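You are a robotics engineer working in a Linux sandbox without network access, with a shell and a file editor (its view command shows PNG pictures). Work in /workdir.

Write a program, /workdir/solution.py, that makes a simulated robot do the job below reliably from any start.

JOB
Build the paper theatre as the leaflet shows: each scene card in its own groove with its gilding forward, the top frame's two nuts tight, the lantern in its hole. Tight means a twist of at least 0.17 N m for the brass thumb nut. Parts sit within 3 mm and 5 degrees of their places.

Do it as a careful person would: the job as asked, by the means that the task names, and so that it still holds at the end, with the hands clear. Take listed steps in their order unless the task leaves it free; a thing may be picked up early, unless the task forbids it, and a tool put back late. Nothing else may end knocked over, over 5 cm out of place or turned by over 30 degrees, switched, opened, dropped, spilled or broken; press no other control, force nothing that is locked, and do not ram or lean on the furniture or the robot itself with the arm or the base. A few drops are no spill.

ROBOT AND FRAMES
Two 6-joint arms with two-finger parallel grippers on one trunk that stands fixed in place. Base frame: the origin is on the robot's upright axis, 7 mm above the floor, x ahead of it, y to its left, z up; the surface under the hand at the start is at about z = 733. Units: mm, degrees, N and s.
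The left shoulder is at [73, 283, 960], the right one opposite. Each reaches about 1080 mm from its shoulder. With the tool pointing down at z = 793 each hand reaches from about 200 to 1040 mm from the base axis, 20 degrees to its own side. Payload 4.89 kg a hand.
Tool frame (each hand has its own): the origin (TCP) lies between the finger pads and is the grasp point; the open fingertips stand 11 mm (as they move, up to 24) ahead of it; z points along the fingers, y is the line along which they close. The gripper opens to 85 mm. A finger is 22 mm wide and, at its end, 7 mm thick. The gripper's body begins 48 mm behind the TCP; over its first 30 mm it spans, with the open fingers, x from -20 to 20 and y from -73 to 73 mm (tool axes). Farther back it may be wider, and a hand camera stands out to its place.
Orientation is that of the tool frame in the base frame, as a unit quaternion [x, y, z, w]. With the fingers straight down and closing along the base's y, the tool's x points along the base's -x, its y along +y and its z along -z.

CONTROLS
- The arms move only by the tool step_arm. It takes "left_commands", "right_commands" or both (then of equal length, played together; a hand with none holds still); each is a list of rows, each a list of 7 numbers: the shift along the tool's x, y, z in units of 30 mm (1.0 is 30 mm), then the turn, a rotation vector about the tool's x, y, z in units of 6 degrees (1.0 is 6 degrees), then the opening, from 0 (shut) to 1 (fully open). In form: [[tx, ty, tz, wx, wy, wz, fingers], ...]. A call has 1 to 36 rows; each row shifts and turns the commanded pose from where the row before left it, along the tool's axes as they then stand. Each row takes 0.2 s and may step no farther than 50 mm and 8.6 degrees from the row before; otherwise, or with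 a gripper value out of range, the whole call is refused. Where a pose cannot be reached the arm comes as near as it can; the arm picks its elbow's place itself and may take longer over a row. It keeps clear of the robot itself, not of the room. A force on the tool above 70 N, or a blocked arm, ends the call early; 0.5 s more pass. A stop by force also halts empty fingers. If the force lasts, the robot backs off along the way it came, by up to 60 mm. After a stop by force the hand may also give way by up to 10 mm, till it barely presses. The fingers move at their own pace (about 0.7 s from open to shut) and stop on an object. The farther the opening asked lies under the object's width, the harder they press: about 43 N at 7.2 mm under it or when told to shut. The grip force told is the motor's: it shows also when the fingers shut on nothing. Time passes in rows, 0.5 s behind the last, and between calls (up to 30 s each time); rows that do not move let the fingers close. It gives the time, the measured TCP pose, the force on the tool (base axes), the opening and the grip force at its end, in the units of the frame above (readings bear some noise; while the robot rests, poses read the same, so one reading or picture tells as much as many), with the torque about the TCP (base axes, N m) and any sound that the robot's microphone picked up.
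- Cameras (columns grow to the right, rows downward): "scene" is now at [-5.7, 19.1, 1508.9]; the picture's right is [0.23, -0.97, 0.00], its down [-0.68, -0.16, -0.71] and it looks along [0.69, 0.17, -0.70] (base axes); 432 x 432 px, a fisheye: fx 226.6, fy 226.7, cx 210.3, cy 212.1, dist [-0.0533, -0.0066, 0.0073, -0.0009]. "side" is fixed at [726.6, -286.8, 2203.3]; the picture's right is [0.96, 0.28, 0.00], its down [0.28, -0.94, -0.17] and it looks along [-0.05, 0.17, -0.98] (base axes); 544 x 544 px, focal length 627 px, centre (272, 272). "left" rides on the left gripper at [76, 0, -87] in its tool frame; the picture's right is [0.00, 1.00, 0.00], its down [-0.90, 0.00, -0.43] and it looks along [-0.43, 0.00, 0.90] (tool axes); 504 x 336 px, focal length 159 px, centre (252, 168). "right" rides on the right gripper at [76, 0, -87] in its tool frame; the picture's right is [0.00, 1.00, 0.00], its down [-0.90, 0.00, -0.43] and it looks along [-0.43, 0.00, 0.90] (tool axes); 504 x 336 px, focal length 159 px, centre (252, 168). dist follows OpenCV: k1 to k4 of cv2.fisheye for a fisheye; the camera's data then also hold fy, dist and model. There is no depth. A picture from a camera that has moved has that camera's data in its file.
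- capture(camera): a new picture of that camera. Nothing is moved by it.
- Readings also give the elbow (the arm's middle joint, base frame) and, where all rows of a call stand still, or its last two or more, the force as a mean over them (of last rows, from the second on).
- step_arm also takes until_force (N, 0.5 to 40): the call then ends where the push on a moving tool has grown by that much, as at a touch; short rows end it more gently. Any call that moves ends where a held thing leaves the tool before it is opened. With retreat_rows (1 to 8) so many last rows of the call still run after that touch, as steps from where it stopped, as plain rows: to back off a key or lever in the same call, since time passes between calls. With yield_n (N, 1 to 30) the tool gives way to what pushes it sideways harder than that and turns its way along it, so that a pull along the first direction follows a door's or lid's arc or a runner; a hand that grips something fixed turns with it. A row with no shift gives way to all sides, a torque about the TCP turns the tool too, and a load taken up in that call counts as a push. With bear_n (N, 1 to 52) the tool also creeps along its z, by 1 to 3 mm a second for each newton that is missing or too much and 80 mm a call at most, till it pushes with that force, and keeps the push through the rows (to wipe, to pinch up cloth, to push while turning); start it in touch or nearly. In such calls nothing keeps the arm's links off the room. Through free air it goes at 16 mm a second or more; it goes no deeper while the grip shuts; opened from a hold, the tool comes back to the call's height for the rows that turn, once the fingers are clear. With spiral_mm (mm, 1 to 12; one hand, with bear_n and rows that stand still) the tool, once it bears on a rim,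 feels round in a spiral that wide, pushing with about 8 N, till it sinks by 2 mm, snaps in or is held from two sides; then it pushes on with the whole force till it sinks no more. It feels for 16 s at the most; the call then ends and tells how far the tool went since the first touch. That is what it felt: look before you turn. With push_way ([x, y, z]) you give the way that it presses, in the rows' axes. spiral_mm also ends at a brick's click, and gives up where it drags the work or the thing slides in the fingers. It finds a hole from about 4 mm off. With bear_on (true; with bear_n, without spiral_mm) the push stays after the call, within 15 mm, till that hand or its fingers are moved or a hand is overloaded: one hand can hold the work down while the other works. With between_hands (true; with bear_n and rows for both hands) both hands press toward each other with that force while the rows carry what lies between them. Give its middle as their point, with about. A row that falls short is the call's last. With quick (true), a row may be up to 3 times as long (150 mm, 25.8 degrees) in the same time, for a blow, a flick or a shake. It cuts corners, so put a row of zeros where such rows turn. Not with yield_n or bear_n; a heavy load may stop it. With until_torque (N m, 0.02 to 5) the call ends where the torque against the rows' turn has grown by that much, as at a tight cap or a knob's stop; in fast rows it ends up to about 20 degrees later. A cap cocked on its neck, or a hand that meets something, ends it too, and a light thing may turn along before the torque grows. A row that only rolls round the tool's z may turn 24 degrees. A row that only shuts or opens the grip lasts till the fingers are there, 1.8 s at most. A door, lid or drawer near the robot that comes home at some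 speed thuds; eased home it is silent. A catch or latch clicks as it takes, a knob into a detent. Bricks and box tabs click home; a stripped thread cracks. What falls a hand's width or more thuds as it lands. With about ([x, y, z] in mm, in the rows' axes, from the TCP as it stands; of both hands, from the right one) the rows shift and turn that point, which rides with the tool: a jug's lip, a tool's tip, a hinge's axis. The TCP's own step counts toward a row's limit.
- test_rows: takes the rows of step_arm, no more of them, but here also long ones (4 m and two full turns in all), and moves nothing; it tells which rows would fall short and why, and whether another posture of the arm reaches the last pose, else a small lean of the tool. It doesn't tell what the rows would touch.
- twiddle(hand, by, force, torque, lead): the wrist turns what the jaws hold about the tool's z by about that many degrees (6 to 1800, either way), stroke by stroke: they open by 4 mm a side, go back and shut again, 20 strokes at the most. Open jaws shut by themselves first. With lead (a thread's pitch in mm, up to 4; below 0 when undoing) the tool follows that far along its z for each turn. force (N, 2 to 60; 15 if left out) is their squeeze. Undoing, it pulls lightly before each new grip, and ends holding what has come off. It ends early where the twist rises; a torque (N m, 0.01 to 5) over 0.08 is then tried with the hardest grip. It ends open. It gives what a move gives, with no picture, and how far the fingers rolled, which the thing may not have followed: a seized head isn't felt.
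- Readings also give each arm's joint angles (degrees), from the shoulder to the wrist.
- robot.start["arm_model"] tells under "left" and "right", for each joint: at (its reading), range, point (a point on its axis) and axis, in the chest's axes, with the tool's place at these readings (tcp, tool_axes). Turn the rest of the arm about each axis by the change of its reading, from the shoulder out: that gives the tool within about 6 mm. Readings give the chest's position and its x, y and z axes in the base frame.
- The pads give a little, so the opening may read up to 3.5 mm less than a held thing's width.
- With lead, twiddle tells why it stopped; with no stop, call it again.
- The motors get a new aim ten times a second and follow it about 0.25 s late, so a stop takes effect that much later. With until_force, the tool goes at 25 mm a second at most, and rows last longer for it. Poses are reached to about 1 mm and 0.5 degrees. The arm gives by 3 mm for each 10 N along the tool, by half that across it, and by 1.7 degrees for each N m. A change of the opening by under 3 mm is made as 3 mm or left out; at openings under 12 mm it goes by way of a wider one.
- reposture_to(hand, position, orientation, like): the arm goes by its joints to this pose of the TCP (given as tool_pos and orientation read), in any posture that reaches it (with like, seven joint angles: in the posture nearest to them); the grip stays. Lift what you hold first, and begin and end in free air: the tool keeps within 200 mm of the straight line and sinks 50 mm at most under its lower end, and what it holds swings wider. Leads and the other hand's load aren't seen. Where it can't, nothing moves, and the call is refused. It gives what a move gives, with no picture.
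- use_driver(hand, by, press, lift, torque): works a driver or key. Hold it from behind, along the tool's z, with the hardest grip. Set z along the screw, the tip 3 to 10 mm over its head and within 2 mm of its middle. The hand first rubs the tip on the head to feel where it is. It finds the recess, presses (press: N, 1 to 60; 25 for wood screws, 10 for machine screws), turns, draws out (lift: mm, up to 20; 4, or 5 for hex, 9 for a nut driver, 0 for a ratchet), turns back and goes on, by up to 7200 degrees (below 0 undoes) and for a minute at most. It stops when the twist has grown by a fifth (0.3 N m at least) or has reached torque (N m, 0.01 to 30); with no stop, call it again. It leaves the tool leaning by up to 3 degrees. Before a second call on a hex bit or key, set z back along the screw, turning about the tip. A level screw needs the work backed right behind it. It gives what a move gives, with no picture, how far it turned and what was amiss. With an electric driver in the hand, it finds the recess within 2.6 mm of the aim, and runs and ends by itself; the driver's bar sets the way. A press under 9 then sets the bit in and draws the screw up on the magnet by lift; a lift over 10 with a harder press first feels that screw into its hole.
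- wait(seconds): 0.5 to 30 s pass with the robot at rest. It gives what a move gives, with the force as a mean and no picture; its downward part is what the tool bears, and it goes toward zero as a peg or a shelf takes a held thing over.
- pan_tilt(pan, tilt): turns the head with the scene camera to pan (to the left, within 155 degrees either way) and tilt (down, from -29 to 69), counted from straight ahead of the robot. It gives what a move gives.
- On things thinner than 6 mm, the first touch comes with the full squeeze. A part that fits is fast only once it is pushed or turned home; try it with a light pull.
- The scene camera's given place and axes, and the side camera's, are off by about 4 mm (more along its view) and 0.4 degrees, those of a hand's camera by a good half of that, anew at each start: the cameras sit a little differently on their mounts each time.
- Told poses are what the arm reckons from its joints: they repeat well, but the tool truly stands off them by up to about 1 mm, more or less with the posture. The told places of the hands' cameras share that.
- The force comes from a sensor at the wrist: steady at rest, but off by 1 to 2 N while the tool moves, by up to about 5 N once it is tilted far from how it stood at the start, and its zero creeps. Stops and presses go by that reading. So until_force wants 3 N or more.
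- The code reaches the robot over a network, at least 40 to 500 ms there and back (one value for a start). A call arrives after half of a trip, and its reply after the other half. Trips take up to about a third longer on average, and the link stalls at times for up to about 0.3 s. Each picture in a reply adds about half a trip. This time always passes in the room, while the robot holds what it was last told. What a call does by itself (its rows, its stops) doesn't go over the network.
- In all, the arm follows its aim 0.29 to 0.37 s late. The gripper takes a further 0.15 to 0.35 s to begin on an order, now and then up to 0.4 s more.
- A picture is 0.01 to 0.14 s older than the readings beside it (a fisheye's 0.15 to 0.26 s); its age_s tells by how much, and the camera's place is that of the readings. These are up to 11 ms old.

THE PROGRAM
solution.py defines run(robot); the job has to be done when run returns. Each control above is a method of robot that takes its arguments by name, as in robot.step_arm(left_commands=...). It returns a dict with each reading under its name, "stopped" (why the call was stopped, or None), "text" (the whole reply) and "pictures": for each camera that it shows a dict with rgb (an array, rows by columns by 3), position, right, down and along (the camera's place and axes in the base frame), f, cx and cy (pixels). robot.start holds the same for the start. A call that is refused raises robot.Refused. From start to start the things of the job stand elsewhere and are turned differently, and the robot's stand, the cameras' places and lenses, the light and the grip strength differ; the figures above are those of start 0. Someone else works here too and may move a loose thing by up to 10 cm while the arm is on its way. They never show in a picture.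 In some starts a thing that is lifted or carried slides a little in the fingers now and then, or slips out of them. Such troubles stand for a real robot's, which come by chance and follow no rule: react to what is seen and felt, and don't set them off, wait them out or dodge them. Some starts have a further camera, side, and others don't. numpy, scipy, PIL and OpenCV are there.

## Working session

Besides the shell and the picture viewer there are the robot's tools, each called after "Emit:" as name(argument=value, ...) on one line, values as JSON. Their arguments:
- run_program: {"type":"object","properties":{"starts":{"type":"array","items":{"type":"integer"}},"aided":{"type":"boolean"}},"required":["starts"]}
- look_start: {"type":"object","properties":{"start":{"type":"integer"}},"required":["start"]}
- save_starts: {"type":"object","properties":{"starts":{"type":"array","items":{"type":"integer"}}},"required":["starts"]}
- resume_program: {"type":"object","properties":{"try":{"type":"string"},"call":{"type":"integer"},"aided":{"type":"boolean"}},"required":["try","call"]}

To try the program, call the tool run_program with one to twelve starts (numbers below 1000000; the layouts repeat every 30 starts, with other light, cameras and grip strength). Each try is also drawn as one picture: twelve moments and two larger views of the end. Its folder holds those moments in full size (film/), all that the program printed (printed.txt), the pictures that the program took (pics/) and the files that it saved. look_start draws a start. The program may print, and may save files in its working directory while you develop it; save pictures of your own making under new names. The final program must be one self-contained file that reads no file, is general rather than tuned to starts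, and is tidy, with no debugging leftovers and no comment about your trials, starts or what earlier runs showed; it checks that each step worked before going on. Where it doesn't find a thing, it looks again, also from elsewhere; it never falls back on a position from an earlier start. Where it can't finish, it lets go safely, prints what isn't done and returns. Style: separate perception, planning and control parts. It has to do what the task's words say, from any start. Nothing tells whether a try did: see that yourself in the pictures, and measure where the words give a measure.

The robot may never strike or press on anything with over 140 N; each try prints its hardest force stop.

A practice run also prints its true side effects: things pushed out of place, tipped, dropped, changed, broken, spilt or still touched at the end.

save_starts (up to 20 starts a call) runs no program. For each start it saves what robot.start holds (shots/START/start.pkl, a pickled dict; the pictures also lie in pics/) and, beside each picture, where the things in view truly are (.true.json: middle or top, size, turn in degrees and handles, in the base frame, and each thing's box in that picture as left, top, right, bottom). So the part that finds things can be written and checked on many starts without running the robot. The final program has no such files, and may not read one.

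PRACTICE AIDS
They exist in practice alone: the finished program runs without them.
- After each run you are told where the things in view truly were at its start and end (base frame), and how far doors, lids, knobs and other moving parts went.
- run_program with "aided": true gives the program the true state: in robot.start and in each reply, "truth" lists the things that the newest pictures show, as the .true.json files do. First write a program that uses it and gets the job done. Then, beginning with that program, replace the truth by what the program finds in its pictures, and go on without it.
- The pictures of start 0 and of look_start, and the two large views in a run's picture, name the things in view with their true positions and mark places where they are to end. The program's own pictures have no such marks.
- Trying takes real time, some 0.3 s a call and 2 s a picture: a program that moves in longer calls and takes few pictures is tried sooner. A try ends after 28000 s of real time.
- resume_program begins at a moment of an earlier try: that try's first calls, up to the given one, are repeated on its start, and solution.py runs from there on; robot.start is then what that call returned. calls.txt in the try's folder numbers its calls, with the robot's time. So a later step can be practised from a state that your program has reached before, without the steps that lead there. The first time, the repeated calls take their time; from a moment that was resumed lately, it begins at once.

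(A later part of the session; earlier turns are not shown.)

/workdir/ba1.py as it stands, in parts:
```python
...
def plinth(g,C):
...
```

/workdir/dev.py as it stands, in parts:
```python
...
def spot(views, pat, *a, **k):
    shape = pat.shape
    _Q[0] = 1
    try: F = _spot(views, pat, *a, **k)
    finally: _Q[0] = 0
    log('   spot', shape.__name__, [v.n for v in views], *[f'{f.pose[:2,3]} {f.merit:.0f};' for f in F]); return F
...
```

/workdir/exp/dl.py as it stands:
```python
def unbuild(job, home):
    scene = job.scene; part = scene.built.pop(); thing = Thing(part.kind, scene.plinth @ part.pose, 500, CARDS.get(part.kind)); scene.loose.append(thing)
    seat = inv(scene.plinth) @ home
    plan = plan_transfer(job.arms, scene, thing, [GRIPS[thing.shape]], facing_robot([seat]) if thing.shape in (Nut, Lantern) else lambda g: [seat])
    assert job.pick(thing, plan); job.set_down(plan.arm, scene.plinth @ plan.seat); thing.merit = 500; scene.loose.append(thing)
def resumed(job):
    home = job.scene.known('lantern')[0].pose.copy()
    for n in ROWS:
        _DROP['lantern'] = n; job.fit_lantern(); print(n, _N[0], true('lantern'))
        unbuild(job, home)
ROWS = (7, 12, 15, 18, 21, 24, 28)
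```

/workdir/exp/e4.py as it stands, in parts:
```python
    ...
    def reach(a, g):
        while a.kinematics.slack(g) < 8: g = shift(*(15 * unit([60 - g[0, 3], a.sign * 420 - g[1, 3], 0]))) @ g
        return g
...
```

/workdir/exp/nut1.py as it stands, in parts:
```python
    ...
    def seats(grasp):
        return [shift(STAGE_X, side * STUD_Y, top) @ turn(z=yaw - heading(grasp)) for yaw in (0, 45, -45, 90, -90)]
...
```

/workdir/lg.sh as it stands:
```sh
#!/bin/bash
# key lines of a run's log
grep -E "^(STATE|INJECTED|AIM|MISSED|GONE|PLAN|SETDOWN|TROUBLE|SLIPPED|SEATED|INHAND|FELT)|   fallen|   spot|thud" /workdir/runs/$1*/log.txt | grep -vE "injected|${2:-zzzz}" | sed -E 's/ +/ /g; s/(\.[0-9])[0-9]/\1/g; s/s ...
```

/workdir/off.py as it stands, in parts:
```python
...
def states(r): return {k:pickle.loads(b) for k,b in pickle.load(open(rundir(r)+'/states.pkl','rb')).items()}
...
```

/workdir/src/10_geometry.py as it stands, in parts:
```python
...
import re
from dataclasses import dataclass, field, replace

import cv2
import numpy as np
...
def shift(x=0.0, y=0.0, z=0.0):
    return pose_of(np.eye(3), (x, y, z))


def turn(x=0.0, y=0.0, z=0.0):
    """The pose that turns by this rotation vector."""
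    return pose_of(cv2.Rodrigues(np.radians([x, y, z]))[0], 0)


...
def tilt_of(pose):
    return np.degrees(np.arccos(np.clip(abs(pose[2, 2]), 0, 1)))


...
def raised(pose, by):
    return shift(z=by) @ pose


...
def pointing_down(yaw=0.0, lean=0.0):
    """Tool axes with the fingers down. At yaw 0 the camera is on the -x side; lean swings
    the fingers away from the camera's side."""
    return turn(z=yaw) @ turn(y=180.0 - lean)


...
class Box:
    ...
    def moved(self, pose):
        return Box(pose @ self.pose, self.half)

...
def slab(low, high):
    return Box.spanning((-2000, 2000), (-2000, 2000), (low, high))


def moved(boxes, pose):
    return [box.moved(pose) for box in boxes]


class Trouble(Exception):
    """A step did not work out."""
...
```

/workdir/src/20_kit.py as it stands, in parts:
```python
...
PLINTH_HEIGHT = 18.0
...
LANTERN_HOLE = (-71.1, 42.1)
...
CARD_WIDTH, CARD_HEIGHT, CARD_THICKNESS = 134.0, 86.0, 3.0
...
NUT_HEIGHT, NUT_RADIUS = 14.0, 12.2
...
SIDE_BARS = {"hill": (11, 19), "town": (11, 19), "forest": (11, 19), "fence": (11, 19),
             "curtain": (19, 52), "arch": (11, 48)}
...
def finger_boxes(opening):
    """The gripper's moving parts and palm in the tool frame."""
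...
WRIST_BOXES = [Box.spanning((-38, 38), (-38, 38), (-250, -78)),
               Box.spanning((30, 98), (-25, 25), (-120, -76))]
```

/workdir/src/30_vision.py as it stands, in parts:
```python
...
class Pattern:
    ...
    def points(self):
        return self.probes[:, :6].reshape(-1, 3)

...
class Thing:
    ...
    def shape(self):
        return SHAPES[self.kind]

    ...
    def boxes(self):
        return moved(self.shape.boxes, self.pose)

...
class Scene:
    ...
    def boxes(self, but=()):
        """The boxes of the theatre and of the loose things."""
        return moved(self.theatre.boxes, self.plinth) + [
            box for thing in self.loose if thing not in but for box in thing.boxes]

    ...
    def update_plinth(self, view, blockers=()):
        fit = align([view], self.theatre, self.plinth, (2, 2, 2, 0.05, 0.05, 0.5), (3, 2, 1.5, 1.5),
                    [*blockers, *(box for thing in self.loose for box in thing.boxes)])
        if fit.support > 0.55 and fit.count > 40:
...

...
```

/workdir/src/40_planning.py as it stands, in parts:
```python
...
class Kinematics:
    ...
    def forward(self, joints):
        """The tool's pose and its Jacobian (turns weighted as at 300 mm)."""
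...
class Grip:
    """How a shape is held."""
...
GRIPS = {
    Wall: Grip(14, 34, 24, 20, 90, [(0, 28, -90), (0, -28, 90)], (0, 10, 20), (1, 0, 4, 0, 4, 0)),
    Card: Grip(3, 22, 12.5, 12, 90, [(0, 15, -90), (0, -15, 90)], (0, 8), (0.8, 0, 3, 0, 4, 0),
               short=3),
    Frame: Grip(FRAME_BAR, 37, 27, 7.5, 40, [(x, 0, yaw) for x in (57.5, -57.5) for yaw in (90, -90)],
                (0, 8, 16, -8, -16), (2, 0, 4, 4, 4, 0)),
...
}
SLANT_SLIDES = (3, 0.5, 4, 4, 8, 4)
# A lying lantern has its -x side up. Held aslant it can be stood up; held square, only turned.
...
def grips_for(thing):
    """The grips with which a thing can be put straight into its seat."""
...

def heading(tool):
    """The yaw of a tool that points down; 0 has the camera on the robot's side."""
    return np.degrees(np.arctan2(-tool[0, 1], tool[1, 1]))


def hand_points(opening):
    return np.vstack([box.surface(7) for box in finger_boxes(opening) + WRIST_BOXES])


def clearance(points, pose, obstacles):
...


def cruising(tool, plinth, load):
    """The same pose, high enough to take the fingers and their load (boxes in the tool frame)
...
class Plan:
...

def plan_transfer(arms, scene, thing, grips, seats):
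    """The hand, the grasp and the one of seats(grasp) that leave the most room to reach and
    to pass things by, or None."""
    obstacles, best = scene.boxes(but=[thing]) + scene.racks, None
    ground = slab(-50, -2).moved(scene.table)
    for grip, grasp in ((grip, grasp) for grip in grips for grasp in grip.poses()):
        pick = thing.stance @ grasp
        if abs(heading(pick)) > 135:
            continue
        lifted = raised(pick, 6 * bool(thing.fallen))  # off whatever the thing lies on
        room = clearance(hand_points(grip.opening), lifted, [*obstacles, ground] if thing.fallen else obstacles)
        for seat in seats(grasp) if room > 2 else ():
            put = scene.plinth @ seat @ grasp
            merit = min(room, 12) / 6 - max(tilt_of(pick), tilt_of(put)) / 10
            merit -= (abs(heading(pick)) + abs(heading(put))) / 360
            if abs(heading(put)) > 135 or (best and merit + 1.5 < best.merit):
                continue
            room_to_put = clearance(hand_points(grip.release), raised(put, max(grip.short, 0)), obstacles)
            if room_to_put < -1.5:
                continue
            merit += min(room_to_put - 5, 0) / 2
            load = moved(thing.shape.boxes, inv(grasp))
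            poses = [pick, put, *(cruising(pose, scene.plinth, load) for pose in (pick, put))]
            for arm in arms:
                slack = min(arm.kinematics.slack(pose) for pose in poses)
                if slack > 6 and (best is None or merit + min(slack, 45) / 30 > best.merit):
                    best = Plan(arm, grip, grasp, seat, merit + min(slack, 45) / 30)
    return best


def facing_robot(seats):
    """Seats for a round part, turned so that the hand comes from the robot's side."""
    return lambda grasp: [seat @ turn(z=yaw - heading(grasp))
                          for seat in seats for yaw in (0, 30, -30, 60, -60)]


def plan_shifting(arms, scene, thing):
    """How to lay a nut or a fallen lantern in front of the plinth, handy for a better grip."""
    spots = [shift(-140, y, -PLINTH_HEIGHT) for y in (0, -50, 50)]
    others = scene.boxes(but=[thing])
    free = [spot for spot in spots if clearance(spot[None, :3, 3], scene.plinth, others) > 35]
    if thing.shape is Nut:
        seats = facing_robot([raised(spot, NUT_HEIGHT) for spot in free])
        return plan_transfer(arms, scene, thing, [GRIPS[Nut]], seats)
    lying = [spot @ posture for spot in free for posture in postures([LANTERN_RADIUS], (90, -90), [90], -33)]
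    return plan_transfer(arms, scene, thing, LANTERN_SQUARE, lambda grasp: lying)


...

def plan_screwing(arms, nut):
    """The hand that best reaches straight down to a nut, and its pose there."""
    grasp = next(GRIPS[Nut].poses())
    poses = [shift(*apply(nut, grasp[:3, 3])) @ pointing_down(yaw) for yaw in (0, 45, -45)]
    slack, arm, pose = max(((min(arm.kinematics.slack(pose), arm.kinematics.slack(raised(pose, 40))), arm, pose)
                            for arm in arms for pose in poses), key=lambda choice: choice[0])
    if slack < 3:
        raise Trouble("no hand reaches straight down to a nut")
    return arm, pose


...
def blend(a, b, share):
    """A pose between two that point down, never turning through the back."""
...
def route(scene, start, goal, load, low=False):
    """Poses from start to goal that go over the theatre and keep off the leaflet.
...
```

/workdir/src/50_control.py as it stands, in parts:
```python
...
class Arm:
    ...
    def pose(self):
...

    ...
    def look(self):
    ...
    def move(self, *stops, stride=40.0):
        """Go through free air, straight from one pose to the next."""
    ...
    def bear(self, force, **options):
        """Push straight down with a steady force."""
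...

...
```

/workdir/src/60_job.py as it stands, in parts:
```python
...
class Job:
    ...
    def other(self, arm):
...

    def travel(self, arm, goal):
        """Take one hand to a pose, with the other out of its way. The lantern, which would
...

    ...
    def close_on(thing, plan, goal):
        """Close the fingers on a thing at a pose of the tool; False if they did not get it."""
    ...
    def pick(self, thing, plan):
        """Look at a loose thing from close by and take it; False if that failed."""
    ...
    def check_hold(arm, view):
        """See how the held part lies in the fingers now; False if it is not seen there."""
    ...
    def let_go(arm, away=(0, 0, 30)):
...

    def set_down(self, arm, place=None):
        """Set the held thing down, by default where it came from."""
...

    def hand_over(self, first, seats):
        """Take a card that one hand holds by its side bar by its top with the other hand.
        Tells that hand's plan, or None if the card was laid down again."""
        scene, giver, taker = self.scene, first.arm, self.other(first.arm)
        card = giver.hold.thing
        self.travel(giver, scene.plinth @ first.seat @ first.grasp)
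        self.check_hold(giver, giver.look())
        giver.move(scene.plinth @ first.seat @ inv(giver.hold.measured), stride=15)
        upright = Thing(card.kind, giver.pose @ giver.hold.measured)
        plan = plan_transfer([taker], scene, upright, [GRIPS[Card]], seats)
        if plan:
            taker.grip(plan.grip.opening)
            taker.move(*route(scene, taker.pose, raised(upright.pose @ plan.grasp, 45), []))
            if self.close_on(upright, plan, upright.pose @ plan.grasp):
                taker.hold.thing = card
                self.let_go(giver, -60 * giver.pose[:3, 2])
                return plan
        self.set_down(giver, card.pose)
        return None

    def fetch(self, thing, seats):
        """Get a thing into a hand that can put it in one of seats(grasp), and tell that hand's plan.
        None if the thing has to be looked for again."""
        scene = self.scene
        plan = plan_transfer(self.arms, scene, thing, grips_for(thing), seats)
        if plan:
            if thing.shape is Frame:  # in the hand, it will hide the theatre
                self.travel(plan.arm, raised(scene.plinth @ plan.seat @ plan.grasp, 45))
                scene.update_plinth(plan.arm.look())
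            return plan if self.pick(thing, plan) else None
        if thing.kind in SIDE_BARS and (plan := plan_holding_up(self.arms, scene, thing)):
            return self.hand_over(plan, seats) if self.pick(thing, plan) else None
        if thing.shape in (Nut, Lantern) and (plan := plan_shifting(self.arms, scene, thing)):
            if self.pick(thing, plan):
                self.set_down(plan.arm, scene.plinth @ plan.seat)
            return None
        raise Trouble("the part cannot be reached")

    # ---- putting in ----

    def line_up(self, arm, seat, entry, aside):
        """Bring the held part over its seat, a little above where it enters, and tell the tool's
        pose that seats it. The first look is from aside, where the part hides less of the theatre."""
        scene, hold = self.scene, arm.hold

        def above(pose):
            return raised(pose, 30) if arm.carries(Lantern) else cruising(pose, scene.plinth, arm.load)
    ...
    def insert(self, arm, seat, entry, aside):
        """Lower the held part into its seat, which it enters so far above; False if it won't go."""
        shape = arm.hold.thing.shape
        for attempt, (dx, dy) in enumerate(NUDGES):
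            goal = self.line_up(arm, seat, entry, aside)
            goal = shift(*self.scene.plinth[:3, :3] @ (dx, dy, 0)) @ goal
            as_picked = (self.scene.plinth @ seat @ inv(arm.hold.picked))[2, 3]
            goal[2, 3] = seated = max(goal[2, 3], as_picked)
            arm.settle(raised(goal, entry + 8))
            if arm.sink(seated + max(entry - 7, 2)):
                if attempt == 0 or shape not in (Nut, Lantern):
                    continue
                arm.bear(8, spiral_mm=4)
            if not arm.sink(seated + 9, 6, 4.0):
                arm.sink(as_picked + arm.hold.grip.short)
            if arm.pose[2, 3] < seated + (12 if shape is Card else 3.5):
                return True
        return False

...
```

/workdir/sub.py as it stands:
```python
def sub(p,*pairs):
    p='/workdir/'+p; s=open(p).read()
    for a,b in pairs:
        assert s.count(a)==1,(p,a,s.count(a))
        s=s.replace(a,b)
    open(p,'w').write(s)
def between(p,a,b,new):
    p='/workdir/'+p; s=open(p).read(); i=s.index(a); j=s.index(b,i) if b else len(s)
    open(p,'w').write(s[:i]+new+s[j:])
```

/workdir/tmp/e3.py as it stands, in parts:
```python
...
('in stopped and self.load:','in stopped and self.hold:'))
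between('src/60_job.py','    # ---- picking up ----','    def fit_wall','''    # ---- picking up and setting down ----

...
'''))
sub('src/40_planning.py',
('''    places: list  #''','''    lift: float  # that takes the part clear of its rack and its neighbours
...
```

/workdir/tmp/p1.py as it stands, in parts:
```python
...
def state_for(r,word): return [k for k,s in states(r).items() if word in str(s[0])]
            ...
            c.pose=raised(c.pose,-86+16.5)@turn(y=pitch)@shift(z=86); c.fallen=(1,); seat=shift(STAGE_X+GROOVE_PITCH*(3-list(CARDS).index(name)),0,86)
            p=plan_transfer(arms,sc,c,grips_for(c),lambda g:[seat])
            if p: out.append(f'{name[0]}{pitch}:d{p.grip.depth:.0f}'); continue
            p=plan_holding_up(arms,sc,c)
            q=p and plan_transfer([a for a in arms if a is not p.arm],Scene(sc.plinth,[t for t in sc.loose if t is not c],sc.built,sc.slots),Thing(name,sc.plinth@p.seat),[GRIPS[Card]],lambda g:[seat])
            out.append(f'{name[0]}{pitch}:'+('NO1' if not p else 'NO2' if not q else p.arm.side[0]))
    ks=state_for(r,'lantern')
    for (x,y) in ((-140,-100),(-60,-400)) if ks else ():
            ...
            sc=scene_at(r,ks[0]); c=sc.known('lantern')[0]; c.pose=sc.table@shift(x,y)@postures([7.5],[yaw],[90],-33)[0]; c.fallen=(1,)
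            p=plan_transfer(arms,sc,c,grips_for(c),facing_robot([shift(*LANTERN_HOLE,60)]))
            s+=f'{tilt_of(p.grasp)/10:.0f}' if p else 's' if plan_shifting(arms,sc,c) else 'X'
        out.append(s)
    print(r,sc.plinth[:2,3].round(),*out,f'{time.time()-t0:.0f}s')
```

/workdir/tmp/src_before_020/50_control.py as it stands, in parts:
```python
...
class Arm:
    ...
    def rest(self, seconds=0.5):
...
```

```bash
cd /workdir && cat > tmp/ed.py <<'E'
from sub import *
between('src/40_planning.py','SLANT_SLIDES =','def heading','''

def seating_grips(thing):
    """The grips with which a thing can be put straight into its seat."""
    grip = GRIPS[thing.shape]
    if tilt_of(thing.stance) > 45:
        return []
    if thing.fallen and thing.shape in (Wall, Card):  # it may lean on its neighbour
        return [grip, replace(grip, depth=grip.depth / 2)]
    return [grip]


def rescue_grips(kind):
    """The grips with which a lying part can be picked up: the lantern by its post, a card by
    a side bar with one finger in its window."""
    slides = (2, 0.5, 2, 3, 3, 3)
    if kind == "lantern":
        return [Grip(5.2, 24, 20, 48, 40, [(4, 0, yaw)], (lean,), slides, tolerance=4)
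                for yaw, lean in ((0, 90), (180, -90))]
    if kind in SIDE_BARS:
        width, depth = SIDE_BARS[kind]
        return [Grip(width, width + 18, width + 10, depth + 23, 40,
                     [(2.3 * face, side * (CARD_WIDTH - width) / 2, 0) for side in (1, -1)],
                     (-55 * face,), slides, tolerance=4) for face in (1, -1)]
    return []


''')
between('src/40_planning.py','def plan_shifting','def plan_screwing','''def plan_shifting(arms, scene, nut):
    """How to set a nut down in front of the plinth, where both hands reach."""
    spots = [shift(-135, y, NUT_HEIGHT - PLINTH_HEIGHT) for y in (0, -50, 50)]
    free = [spot for spot in spots if clearance(spot[None, :3, 3], scene.plinth, scene.boxes()) > 35]
    return plan_transfer(arms, scene, nut, [GRIPS[Nut]], facing_robot(free))


def plan_holding_up(arms, scene, thing):
    """How to pick up a lying part and hold it upright toward the other hand."""
    ahead = inv(scene.plinth) @ shift(scene.plinth[0, 3] - 100, 0, scene.plinth[2, 3] + 250)

    def seats_for(arm):
        return lambda grasp: [ahead @ turn(z=180 * (grasp[0, 2] < 0) - arm.sign * inward)
                              for inward in (50, 70)]

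    plans = [plan_transfer([arm], scene, thing, rescue_grips(thing.kind), seats_for(arm))
             for arm in arms]
    return max(filter(None, plans), key=lambda plan: plan.merit, default=None)


''')
sub('src/40_planning.py',("def plan_transfer(arms, scene, thing, grips, seats):","def plan_transfer(arms, scene, thing, grips, seats, obstacles=()):"),
("obstacles, best = scene.boxes(but=[thing]) + scene.racks, None","obstacles, best = [*obstacles, *scene.boxes(but=[thing]), *scene.racks], None"))
between('src/60_job.py','    def hand_over','    # ---- putting in','''    def hand_over(self, first, seats):
        """Hold a part that was picked up lying upright, and take it by its top with the other
        hand. Tells that hand's plan, or None if the part was laid down again."""
        scene, giver, taker = self.scene, first.arm, self.other(first.arm)
        thing = giver.hold.thing
        self.travel(giver, scene.plinth @ first.seat @ first.grasp)
        self.check_hold(giver, giver.look())
        upright = Thing(thing.kind, giver.pose @ giver.hold.measured)
        hand = moved(finger_boxes(giver.opening) + WRIST_BOXES, giver.pose)
        plan = plan_transfer([taker], scene, upright, seating_grips(upright), seats, hand)
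        if plan:
            taker.grip(plan.grip.opening)
            taker.move(*route(scene, taker.pose, raised(upright.pose @ plan.grasp, 45), []))
            if self.close_on(upright, plan, upright.pose @ plan.grasp):
                taker.hold.thing, thing.fallen = thing, ()
                self.let_go(giver, -60 * giver.pose[:3, 2])
                return plan
        self.set_down(giver, thing.pose)
        return None

    def fetch(self, thing, seats):
        """Get a thing into a hand that can put it in one of seats(grasp), and tell that hand's
        plan; None if the thing has to be looked for again."""
        scene = self.scene
        if plan := plan_transfer(self.arms, scene, thing, seating_grips(thing), seats):
            if thing.shape is Frame:  # in the hand, it will hide the theatre
                self.travel(plan.arm, raised(scene.plinth @ plan.seat @ plan.grasp, 45))
                scene.update_plinth(plan.arm.look())
            return plan if self.pick(thing, plan) else None
        if plan := plan_holding_up(self.arms, scene, thing):
            return self.hand_over(plan, seats) if self.pick(thing, plan) else None
        if thing.shape is Nut and (plan := plan_shifting(self.arms, scene, thing)):
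            if self.pick(thing, plan):
                self.set_down(plan.arm, scene.plinth @ plan.seat)
            return None
        raise Trouble("the part cannot be reached")

''')
sub('src/60_job.py',('''                arm.bear(8, spiral_mm=4)
''','''                arm.bear(8, spiral_mm=4)
                if norm((arm.pose - goal)[:2, 3]) > 3.5:  # the part has tipped over, not sunk in
                    continue
'''))
sub('tmp/p1.py',("grips_for(c),lambda","seating_grips(c),lambda"),
('''            p=plan_transfer(arms,sc,c,grips_for(c),facing_robot([shift(*LANTERN_HOLE,60)]))
            s+=f'{tilt_of(p.grasp)/10:.0f}' if p else 's' if plan_shifting(arms,sc,c) else 'X'
''','''            p=plan_holding_up(arms,sc,c); sc.loose.remove(c)
            q=p and plan_transfer([a for a in arms if a is not p.arm],sc,Thing('lantern',sc.plinth@p.seat),[GRIPS[Lantern]],facing_robot([shift(*LANTERN_HOLE,60)]),moved(finger_boxes(5)+WRIST_BOXES,sc.plinth@p.seat@p.grasp))
            s+='1' if not p else '2' if not q else p.arm.side[0]
'''),("[GRIPS[Card]],lambda g:[seat])","[GRIPS[Card]],lambda g:[seat],moved(finger_boxes(10)+WRIST_BOXES,sc.plinth@p.seat@p.grasp))"))
E
./py tmp/ed.py; ./py tmp/p1.py
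```

```text
027_start11 [ 749. -178.] f90:NO1 f-90:NO1 f27:NO2 f-27:d6 c90:r c-90:NO2 c27:d6 c-27:d6 h27:NO2 h-27:d6 11lll222 11222222 24s
027_start17 [716.  68.] f90:l f-90:NO1 f27:d6 f-27:d6 c90:r c-90:NO2 c27:d6 c-27:d6 h27:d6 h-27:d6 11222221 1rrrrrr1 19s
027_start19 [701.  50.] f90:l f-90:NO1 f27:d6 f-27:d6 c90:r c-90:NO2 c27:d6 c-27:d6 h27:d6 h-27:d6 11222221 1rrrrrr1 18s
028_start21 [ 756. -126.] f90:NO1 f-90:NO1 f27:r f-27:d6 c90:r c-90:NO2 c27:d6 c-27:d6 h27:NO2 h-27:d6 11222222 11222222 27s
028_start23 [ 599. -136.] h27:d6 h-27:d6 0s
028_start25 [ 682. -104.] f90:l f-90:NO1 f27:d6 f-27:d6 c90:r c-90:NO2 c27:d6 c-27:d6 h27:d6 h-27:d6 11222222 11222222 27s
028_start27 [608. -41.] f90:l f-90:NO1 f27:d6 f-27:d6 c90:r c-90:NO2 c27:d6 c-27:d6 h27:d6 h-27:d6 11222222 11222222 27s
028_start29 [ 756. -124.] f90:NO1 f-90:NO1 f27:d6 f-27:d6 c90:r c-90:NO2 c27:d6 c-27:d6 h27:NO2 h-27:d6 11222221 12222221 25s
028_start31 [707.  91.] f90:l f-90:NO1 f27:d6 f-27:d6 c90:r c-90:NO2 c27:d6 c-27:d6 h27:d6 h-27:d6 2s
```

```bash
cd /workdir && cat > tmp/ed.py <<'E'
from sub import *
between('src/40_planning.py','def plan_transfer','def facing_robot','''def plan_transfer(arms, scene, thing, grips, seats, holder=()):
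    """The hand, the grasp and the one of seats(grasp) that leave the most room to reach and
    to pass things by, or None. holder gives the boxes of a hand that holds the thing."""
    obstacles, best = scene.boxes(but=[thing]) + scene.racks, None
    around = [*obstacles, *holder] + [slab(-50, -2).moved(scene.table)] * bool(thing.fallen)
    for grip, grasp in ((grip, grasp) for grip in grips for grasp in grip.poses()):
        pick, load = thing.stance @ grasp, moved(thing.shape.boxes, inv(grasp))
        off_support = raised(pick, 6 * bool(thing.fallen))
        room = clearance(hand_points(grip.opening), off_support, around)
        for seat in seats(grasp) if room > 2 and abs(heading(pick)) <= 135 else ():
            put = scene.plinth @ seat @ grasp
            merit = min(room, 12) / 6 - max(tilt_of(pick), tilt_of(put)) / 10
            merit -= (abs(heading(pick)) + abs(heading(put))) / 360
            if abs(heading(put)) > 135 or (best and merit + 1.5 < best.merit):
                continue
            room_to_put = clearance(hand_points(grip.release), raised(put, max(grip.short, 0)), obstacles)
            if room_to_put < -1.5:
                continue
            merit += min(room_to_put - 5, 0) / 2
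            poses = [pick, put, *(cruising(pose, scene.plinth, load) for pose in (pick, put))]
            for arm in arms:
                slack = min(arm.kinematics.slack(pose) for pose in poses)
                if slack > 6 and (best is None or merit + min(slack, 45) / 30 > best.merit):
                    best = Plan(arm, grip, grasp, seat, merit + min(slack, 45) / 30)
    return best


''')
sub('src/40_planning.py',("def hand_points","@cache\ndef hand_points"))
sub('src/10_geometry.py',("field, replace\n","field, replace\nfrom functools import cache\n"))
E
./py tmp/ed.py; cat > tmp/q.py <<'E'
from off import *
st=states('028_start22'); st=st[min(st)]; K=Kinematics(st[7],'left'); print(K.rest,K.limits.T,K.axes.round(2),K.points.round())
def ik(goal,j):
    for _ in range(30):
        tool,J=K.forward(j); e=np.r_[goal[:3,3]-tool[:3,3],300*cv2.Rodrigues(goal[:3,:3]@tool[:3,:3].T)[0].ravel()]
        if norm(e)<1: return j
        s=np.degrees(np.linalg.solve(J.T@J+25*np.eye(6),J.T@e)); j=j+s*min(1,25/abs(s).max())
    return j
for lean in (90,70,55,-55,-70,-90):
    out=[]
    for inward in (50,70,90,120,150):
        g=shift(600,0,1000)@pointing_down(180*(lean<0)-inward,lean); a=shift(600,200,950)@pointing_down(); j=K.rest.copy()
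        for s in np.linspace(0,1,12): j=ik(blend(a,g,s),j)
        out.append(f'{inward}: {K.slack(g):.0f} {j[3:].round()}')
    print(lean,*out)
E
./py tmp/q.py
```

```text
[ 9.66  0.49 98.77 99.29 89.97  9.69] [[-170.  -95.    2.  -66. -170. -175.]
 [ 170.  112.  164.  273.  170.  175.]] [[ 0.    0.   -1.  ]
 [ 0.17  0.99  0.  ]
 [ 0.17  0.99  0.  ]
 [-0.17 -0.99  0.  ]
 [ 0.99 -0.17  0.  ]
 [-0.    0.    1.  ]] [[  60.  420.  960.]
 [  37.  284.  960.]
 [  62.  413. 1385.]
 [ 444.  348. 1322.]
 [ 423.  223. 1322.]
 [ 521.  206. 1222.]]
90 50: 23 [250.  54.   0.] 70: 29 [244.  27.   0.] 90: 37 [236.   5.   0.] 120: -1 [  22.   23. -180.] 150: -1 [  -1.   48. -180.]
70 50: 43 [216.  58. -13.] 70: 47 [199.  34. -32.] 90: 54 [153.  21. -73.] 120: 35 [  66.   30. -140.] 150: 13 [  30.   50. -162.]
55 50: 46 [189.  64. -20.] 70: 50 [172.  46. -43.] 90: 59 [140.  36. -74.] 120: 53 [  85.   40. -122.] 150: 24 [  50.   55. -151.]
-55 50: 15 [189.  64. 160.] 70: 38 [172.  46. 137.] 90: 59 [140.  36. 106.] 120: 79 [85. 40. 58.] 150: 47 [50. 55. 29.]
-70 50: 8 [216.  58. 167.] 70: 27 [199.  34. 148.] 90: 54 [153.  21. 107.] 120: 75 [66. 30. 40.] 150: 36 [30. 50. 18.]
-90 50: -1 [250.  54. 180.] 70: -1 [244.  27. 180.] 90: 72 [33. -5. -0.] 120: 62 [21. 23. -0.] 150: 16 [-1. 48. -0.]
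```

```bash
cd /workdir && cat > tmp/ed.py <<'E'
from sub import *
sub('src/40_planning.py',('''        return [Grip(5.2, 24, 20, 48, 40, [(4, 0, yaw)], (lean,), slides, tolerance=4)
                for yaw, lean in ((0, 90), (180, -90))]''','''        return [Grip(5.2, 24, 20, 51.5, 40, [(x, 0, yaw)], (sense * lean,), slides, tolerance=4)
                for yaw, sense in ((0, 1), (180, -1)) for x, lean in ((2, 70), (3.5, 80))]'''))
E
./py tmp/ed.py; ./py tmp/p1.py
```

```text
027_start11 [ 749. -178.] f90:NO1 f-90:NO1 f27:NO2 f-27:d6 c90:r c-90:NO2 c27:d6 c-27:d6 h27:NO2 h-27:d6 lrrrrrrr rrrrrrrr 13s
027_start17 [716.  68.] f90:l f-90:NO1 f27:d6 f-27:d6 c90:r c-90:l c27:d6 c-27:d6 h27:d6 h-27:d6 llrrrrrl rrrrrrrr 12s
027_start19 [701.  50.] f90:l f-90:NO1 f27:d6 f-27:d6 c90:r c-90:l c27:d6 c-27:d6 h27:d6 h-27:d6 rllllllr rrrrrrrr 12s
028_start21 [ 756. -126.] f90:NO1 f-90:NO1 f27:r f-27:d6 c90:r c-90:NO2 c27:d6 c-27:d6 h27:NO2 h-27:d6 rrrrrrrr rrrrrrrr 13s
028_start23 [ 599. -136.] h27:d6 h-27:d6 0s
028_start25 [ 682. -104.] f90:l f-90:NO1 f27:d6 f-27:d6 c90:r c-90:NO2 c27:d6 c-27:d6 h27:d6 h-27:d6 rrrrrrrr rrrrrrrr 13s
028_start27 [608. -41.] f90:l f-90:NO1 f27:d6 f-27:d6 c90:r c-90:l c27:d6 c-27:d6 h27:d6 h-27:d6 rllllllr rrrrrrrr 13s
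028_start29 [ 756. -124.] f90:NO1 f-90:NO1 f27:d6 f-27:d6 c90:r c-90:NO2 c27:d6 c-27:d6 h27:NO2 h-27:d6 rrrrrrrr rrrrrrrr 13s
028_start31 [707.  91.] f90:l f-90:NO1 f27:d6 f-27:d6 c90:r c-90:l c27:d6 c-27:d6 h27:d6 h-27:d6 2s
```

```bash
cd /workdir && cat > tmp/ed.py <<'E'
from sub import *
sub('src/40_planning.py',('''        return [Grip(width, width + 18, width + 10, depth + 23, 40,
                     [(2.3 * face, side * (CARD_WIDTH - width) / 2, 0) for side in (1, -1)],
                     (-55 * face,), slides, tolerance=4) for face in (1, -1)]''','''        return [Grip(width, width + 18, width + 10, depth + 23, 40,
                     [(2.3 * face, side * (CARD_WIDTH - width) / 2, 0)], (-55 * face,), slides,
                     tolerance=4) for face in (1, -1) for side in (1, -1)]'''))
between('src/40_planning.py','def plan_holding_up','def plan_screwing','''def plan_hand_over(arms, scene, thing, seats):
    """A plan for one hand to pick up a lying part and hold it upright in mid-air, and one for
    the other hand to take it from there to its seat; or None."""
    ahead = inv(scene.plinth) @ shift(scene.plinth[0, 3] - 100, 0, scene.plinth[2, 3] + 250)
    without, pairs = replace(scene, loose=[other for other in scene.loose if other is not thing]), []
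    for (giver, taker), grip in itertools.product((arms, arms[::-1]), rescue_grips(thing.kind)):
        held_up = ahead @ turn(z=180 * (next(grip.poses())[0, 2] < 0) - 65 * giver.sign)
        if first := plan_transfer([giver], scene, thing, [grip], lambda grasp: [held_up]):
            upright = Thing(thing.kind, scene.plinth @ held_up)
            hand = moved(finger_boxes(grip.release) + WRIST_BOXES, upright.pose @ first.grasp)
            if second := plan_transfer([taker], without, upright, seating_grips(upright), seats, hand):
                pairs.append((first, second))
    return max(pairs, key=lambda pair: pair[0].merit + pair[1].merit, default=None)


''')
between('src/60_job.py','    def hand_over','    def fetch','''    def hand_over(self, first, second):
        """Hold a part that was picked up lying upright, and take it by its top with the other
        hand; False if that failed and it was laid down again."""
        giver, taker, thing = first.arm, second.arm, first.arm.hold.thing
        self.travel(giver, self.scene.plinth @ first.seat @ first.grasp)
        self.check_hold(giver, giver.look())
        upright = Thing(thing.kind, giver.pose @ giver.hold.measured)
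        taker.grip(second.grip.opening)
        taker.move(*route(self.scene, taker.pose, raised(upright.pose @ second.grasp, 45), []))
        if not self.close_on(upright, second, upright.pose @ second.grasp):
            self.set_down(giver, thing.pose)
            return False
        taker.hold.thing, thing.fallen = thing, ()
        self.let_go(giver, -60 * giver.pose[:3, 2])
        return True

''')
sub('src/60_job.py',('''        if plan := plan_holding_up(self.arms, scene, thing):
            return self.hand_over(plan, seats) if self.pick(thing, plan) else None
''','''        if plans := plan_hand_over(self.arms, scene, thing, seats):
            return plans[1] if self.pick(thing, plans[0]) and self.hand_over(*plans) else None
'''))
between('tmp/p1.py',"            p=plan_holding_up(arms,sc,c)\n","    ks=state_for(r,'lantern')","""            p=plan_hand_over(arms,sc,c,lambda g:[seat]); out.append(f'{name[0]}{pitch}:'+('NO' if not p else p[0].arm.side[0]))
""")
between('tmp/p1.py',"            p=plan_holding_up","        out.append(s)","""            p=plan_hand_over(arms,sc,c,facing_robot([shift(*LANTERN_HOLE,60)])); s+='X' if not p else p[0].arm.side[0]
""")
sub('tmp/p1.py',("[::2]","[::3]"))
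E
./py tmp/ed.py; ./py tmp/p1.py; python3 mkres.py 028_start22 420 exp/dl.py
```

```text
027_start11 [ 749. -178.] f90:NO f-90:NO f27:l f-27:d6 c90:r c-90:NO c27:d6 c-27:d6 h27:l h-27:d6 rrrrrrlr rrrrrrrr 35s
027_start18 [666.  -5.] f90:l f-90:NO f27:d6 f-27:d6 c90:r c-90:l c27:d6 c-27:d6 h27:d6 h-27:d6 llrrrrrl rrrrrrrr 37s
028_start21 [ 756. -126.] f90:NO f-90:NO f27:l f-27:d6 c90:r c-90:l c27:d6 c-27:d6 h27:l h-27:d6 rrrrrrlr rrrrrrrr 37s
028_start24 [718. -31.] f90:l f-90:NO f27:d6 f-27:d6 c90:r c-90:l c27:d6 c-27:d6 h27:d6 h-27:d6 llrrrrrl rrrrrrrr 38s
028_start27 [608. -41.] f90:l f-90:NO f27:d6 f-27:d6 c90:r c-90:l c27:d6 c-27:d6 h27:d6 h-27:d6 rrrrrrrr rrrrrrrr 38s
028_start30 [675. -89.] f90:l f-90:NO f27:d6 f-27:d6 c90:r c-90:l c27:d6 c-27:d6 h27:d6 h-27:d6 llrrrrrl rrrrrrrr 38s
/workdir/runs/028_start22 ('fit_lantern',)
```

Emit:
resume_program(try="028_start22", call=420, aided=true)

```text
start 22: the program ran to its end; ended at 1983 s after 270 calls; force stops 0; side effects: none; picture: runs/032_start22/film.png
truly, at the start (base frame, mm): grooved wall middle [715.0, 111.0, 784.0], turned 174.0 degrees; grooved wall middle [622.0, -351.0, 784.0], turned 174.0 degrees; sky scene card middle [574.0, -345.0, 779.0], turned -96.0 degrees; hill scene card middle [628.0, 121.0, 779.0], turned -96.0 degrees; town scene card middle [548.0, 130.0, 779.0], turned -96.0 degrees; forest scene card middle [535.0, -341.0, 779.0], turned -96.0 degrees; fence scene card middle [666.0, 117.0, 779.0], turned -96.0 degrees; curtain scene card middle [496.0, -337.0, 779.0], turned -96.0 degrees; arch scene card middle [587.0, 126.0, 779.0], turned -96.0 degrees; top frame middle [736.0, -415.0, 736.0], turned -95.0 degrees; toy street lantern middle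 [551.0, -464.0, 770.0], turned -96.0 degrees; brass thumb nut middle [528.0, -44.0, 738.0], turned -147.0 degrees; brass thumb nut middle [853.0, 46.0, 738.0], turned 99.0 degrees; theatre plinth middle [651.0, -118.0, 795.0], turned -96.0 degrees; leaflet middle [972.0, -278.0, 864.0], turned -98.0 degrees
truly, at the end (base frame, mm): grooved wall middle [675.0, -50.0, 789.0], turned -96.0 degrees; grooved wall middle [659.0, -188.0, 789.0], turned 83.0 degrees; sky scene card middle [714.0, -126.0, 792.0], turned -97.0 degrees; hill scene card middle [698.0, -124.0, 792.0], turned -97.0 degrees; town scene card middle [682.0, -121.0, 792.0], turned -97.0 degrees; forest scene card middle [666.0, -118.0, 792.0], turned -97.0 degrees; fence scene card middle [651.0, -117.0, 792.0], turned -97.0 degrees; curtain scene card middle [635.0, -114.0, 792.0], turned -97.0 degrees; arch scene card middle [619.0, -114.0, 792.0], turned -97.0 degrees; top frame middle [667.0, -118.0, 842.0], turned -97.0 degrees; toy street lantern middle [585.0, -67.0, 776.0], turned -142.0 degrees; brass thumb nut middle [656.0, -206.0, 853.0], turned 161.0 degrees; brass thumb nut middle [676.0, -31.0, 853.0], turned 61.0 degrees; theatre plinth middle [650.0, -117.0, 795.0], turned -97.0 degrees; leaflet middle [972.0, -278.0, 864.0], turned -98.0 degrees
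7 458 [([584.0, -67.0, 776.0], 17.0, 0)]
12 534 [([585.0, -67.0, 776.0], 154.0, 0)]
15 616 [([585.0, -67.0, 776.0], 4.0, 0)]
18 687 [([585.0, -67.0, 776.0], -142.0, 0)]
FAILED AssertionError()
```

```bash
cd /workdir && ./lg.sh 032 'spot|PLAN lantern '
```

```text
STATE 420 ('fit_lantern',)
AIM lantern [ 0.4 0.4 -0.5] 0 0 toy street lantern
INJECTED lantern 7
 fallen Lantern [430, 432, 434]
AIM lantern [ 0.3 -0.3 -0.0] 0 0 toy street lantern
INHAND Lantern 443 [ 0.6 -0.3 0. ] TRUE lantern off [-0.2 -0.9 0.7] tilt 1 est [-0.1 -0.3 0.0]
INHAND Lantern 445 [ 0.6 -0.7 0. ] TRUE lantern off [ 0.6 -0.2 0.2] tilt 1 est [-0.3 -0.3 0.0]
SEATED lantern [ 0.2 -0.0 0.2 0. 0.0 -0. ]
AIM lantern [ 0.2 0.7 -1.1] 1 0 toy street lantern
SETDOWN
INHAND Lantern 473 [ 1.1 -1.7 -0. ] TRUE lantern off [-0.2 -0.3 -0.7] tilt 1 est [-0.8 -0.4 -1.4 ]
STATE 483 ('fit_lantern',)
AIM lantern [-0.2 0.5 -0.5] 0 0 toy street lantern
INJECTED lantern 4
 fallen Lantern [496, 498, 500] [ 512.7 -355.9 756.1] tilt 90 156; [ 512.8 -355.9 756.2] tilt 90 151;
PLAN lantern-FALLEN [-116.8 -220.8 7.8 -78.2 64.1 79.5 ] NONE
PLAN lantern-FALLEN [-116.8 -220.8 7.8 -78.2 64.1 79.5 ] right grasp [-21.0 0. -32.7] pick 96.1 put 71.6 lean 70.0 -5.2
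PLAN lantern-FALLEN [-116.8 -220.8 7.8 -78.2 64.1 79.5 ] right grasp [-20.7 0. -36.4] pick 96.1 put 71.6 lean 80.0 -6.2
PLAN lantern-FALLEN [-116.8 -220.8 7.8 -78.2 64.1 79.5 ] right grasp [-21.0 0. -32.7] pick -83.8 put -108.4 lean 70.0 -5.8
PLAN lantern-FALLEN [-116.8 -220.8 7.8 -78.2 64.1 79.5 ] right grasp [-20.7 0. -36.4] pick -83.8 put -108.4 lean 80.0 -7.1
PLAN lantern-FALLEN [-116.8 -220.8 7.8 -78.2 64.1 79.5 ] left grasp [-21.0 0. -32.7] pick 96.1 put -58.4 lean 70.0 -5.4
PLAN lantern-FALLEN [-116.8 -220.8 7.8 -78.2 64.1 79.5 ] left grasp [-20.7 0. -36.4] pick 96.1 put -58.4 lean 80.0 -6.4
PLAN lantern-FALLEN [-116.8 -220.8 7.8 -78.2 64.1 79.5 ] left grasp [-21.0 0. -32.7] pick -83.8 put 121.6 lean 70.0 -5.8
PLAN lantern-FALLEN [-116.8 -220.8 7.8 -78.2 64.1 79.5 ] left grasp [-20.7 0. -36.4] pick -83.8 put 121.6 lean 80.0 -7.1
AIM lantern fallen [ 0.1 -0.0 -1.7] 91 90 toy street lantern
INHAND Lantern 509 [ 0.1 -0.2 0.3] TRUE lantern off [ 0.5 -0.1 -1.3] tilt 0 est [ 0.0 -0.0 -0.0]
AIM lantern [0.4 1.2 0.0] 0 0 toy street lantern
INHAND Lantern 519 [-0.0 -1.8 0. ] TRUE lantern off [-2.0 0.7 1.0] tilt 0 est [-0.9 0.0 -1.3]
INHAND Lantern 521 [-0.0 -1.8 -0. ] TRUE lantern off [-2.2 0.3 1.2] tilt 1 est [-0.8 0.0 -1.3]
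SEATED lantern [-0.8 -0.1 0.6 -0.1 -0.0 0. ]
AIM lantern [ 0.2 0.4 -1.1] 1 0 toy street lantern
SETDOWN
INHAND Lantern 544 [ 0.2 -1.2 0. ] TRUE lantern off [ 0.3 -0.1 -1.5] tilt 0 est [-0.6 -0.1 -0.5]
STATE 554 ('fit_lantern',)
AIM lantern [-0.4 -0.4 -0.4] 0 0 toy street lantern
INJECTED lantern 7
 fallen Lantern [565, 567, 569] [ 525.4 -317.3 756.0] tilt 89 101; [ 525.4 -317.2 755.9] tilt 89 101; [ 525.4 -317.2 755.9] tilt 89 99;
PLAN lantern-FALLEN [ -99.7 -179.4 8.6 -67.8 68.9 69.2] NONE
PLAN lantern-FALLEN [ -99.7 -179.4 8.6 -67.8 68.9 69.2] right grasp [-21.0 0. -32.7] pick 82.5 put 71.6 lean 70.0 -5.1
PLAN lantern-FALLEN [ -99.7 -179.4 8.6 -67.8 68.9 69.2] right grasp [-20.7 0. -36.4] pick 82.5 put 71.6 lean 80.0 -6.0
PLAN lantern-FALLEN [ -99.7 -179.4 8.6 -67.8 68.9 69.2] right grasp [-21.0 0. -32.7] pick -97.4 put -108.3 lean 70.0 -5.7
PLAN lantern-FALLEN [ -99.7 -179.4 8.6 -67.8 68.9 69.2] right grasp [-20.7 0. -36.4] pick -97.4 put -108.3 lean 80.0 -7.1
PLAN lantern-FALLEN [ -99.7 -179.4 8.6 -67.8 68.9 69.2] left grasp [-21.0 0. -32.7] pick 82.5 put -58.3 lean 70.0 -5.1
PLAN lantern-FALLEN [ -99.7 -179.4 8.6 -67.8 68.9 69.2] left grasp [-20.7 0. -36.4] pick 82.5 put -58.3 lean 80.0 -6.0
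PLAN lantern-FALLEN [ -99.7 -179.4 8.6 -67.8 68.9 69.2] left grasp [-21.0 0. -32.7] pick -97.4 put 121.6 lean 70.0 -5.7
PLAN lantern-FALLEN [ -99.7 -179.4 8.6 -67.8 68.9 69.2] left grasp [-20.7 0. -36.4] pick -97.4 put 121.6 lean 80.0 -7.1
AIM lantern fallen [-0.3 0.2 -2.3] 89 90 toy street lantern
INHAND Lantern 579 [-0.1 0.4 -0.2] TRUE lantern off [ 0.9 1.1 -1.7] tilt 1 est [0.1 0.0 0.0]
AIM lantern [-0.1 -2.1 0.2] 0 1 toy street lantern
INHAND Lantern 589 [ 0.4 -2.3 -0. ] TRUE lantern off [-1.5 -0.2 0.3] tilt 1 est [-1.1 -0.2 -1.2]
INHAND Lantern 591 [ 0.4 -2.3 -0. ] TRUE lantern off [-2.1 0.0 1.2] tilt 1 est [-1.1 -0.2 -1.3]
INHAND Lantern 601 [ 0.8 -1.9 -0. ] TRUE lantern off [-1.8 0.1 0.5] tilt 2 est [-0.9 -0.3 -1.3]
INHAND Lantern 603 [ 0.8 -2.2 -0. ] TRUE lantern off [-1.8 -0.7 0.6] tilt 2 est [-1.0 -0.4 -1.3]
SEATED lantern [-0.2 -0.2 0.4 -0.0 0. 0. ]
AIM lantern [-0.4 0.6 -1.2] 1 0 toy street lantern
SETDOWN
INHAND Lantern 626 [ 4.3 -1.5 -0. ] TRUE lantern off [-0.1 -1.7 -1.7] tilt 5 est [-0.7 -2.1 -1.8]
STATE 636 ('fit_lantern',)
AIM lantern [-0.0 -0.4 -0.5] 0 0 toy street lantern
INJECTED lantern 10
 fallen Lantern [647, 649, 651] [ 531.3 -239.9 738.0] tilt 89 85; [ 531.2 -240.1 738.0] tilt 89 79; [ 531.0 -239.9 740.9] tilt 88 54;
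PLAN lantern-FALLEN [-103.5 -102.6 -9.4 -67.7 69.0 68.8] NONE
PLAN lantern-FALLEN [-103.5 -102.6 -9.4 -67.7 69.0 68.8] NONE
PLAN lantern-FALLEN [-103.5 -102.6 -9.4 -67.7 69.0 68.8] right grasp [-20.7 0. -36.4] pick 82.2 put 71.6 lean 80.0 -5.3
PLAN lantern-FALLEN [-103.5 -102.6 -9.4 -67.7 69.0 68.8] NONE
PLAN lantern-FALLEN [-103.5 -102.6 -9.4 -67.7 69.0 68.8] right grasp [-20.7 0. -36.4] pick -97.7 put -108.3 lean 80.0 -6.4
PLAN lantern-FALLEN [-103.5 -102.6 -9.4 -67.7 69.0 68.8] NONE
PLAN lantern-FALLEN [-103.5 -102.6 -9.4 -67.7 69.0 68.8] left grasp [-20.7 0. -36.4] pick 82.2 put -58.3 lean 80.0 -5.3
PLAN lantern-FALLEN [-103.5 -102.6 -9.4 -67.7 69.0 68.8] NONE
PLAN lantern-FALLEN [-103.5 -102.6 -9.4 -67.7 69.0 68.8] left grasp [-20.7 0. -36.4] pick -97.7 put 121.6 lean 80.0 -6.4
AIM lantern fallen [-0.0 -0.2 -1.5] 88 90 toy street lantern
INHAND Lantern 662 [ 0.0 -0.4 -0.0] TRUE lantern off [ 0.9 0.4 -0.7] tilt 2 est [-0.8 -0. -0.0]
AIM lantern [ 0.0 -1.1 1.6] 1 2 toy street lantern
INHAND Lantern 672 [-0.1 -3.4 0. ] TRUE lantern off [-0.7 0.3 1.1 ] tilt 3 est [-1.6 0.0 2.6]
INHAND Lantern 674 [-0.0 -3.6 -0. ] TRUE lantern off [-0.7 -0.1 1.6] tilt 0 est [-1.7 0.0 2.6]
SEATED lantern [-0.0 0.3 0.2 -0.1 -0.0 0. ]
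GONE lantern 690
TROUBLE AssertionError() ['run:1959', 'run:1814', 'resumed:1810', 'unbuild:1805']
```

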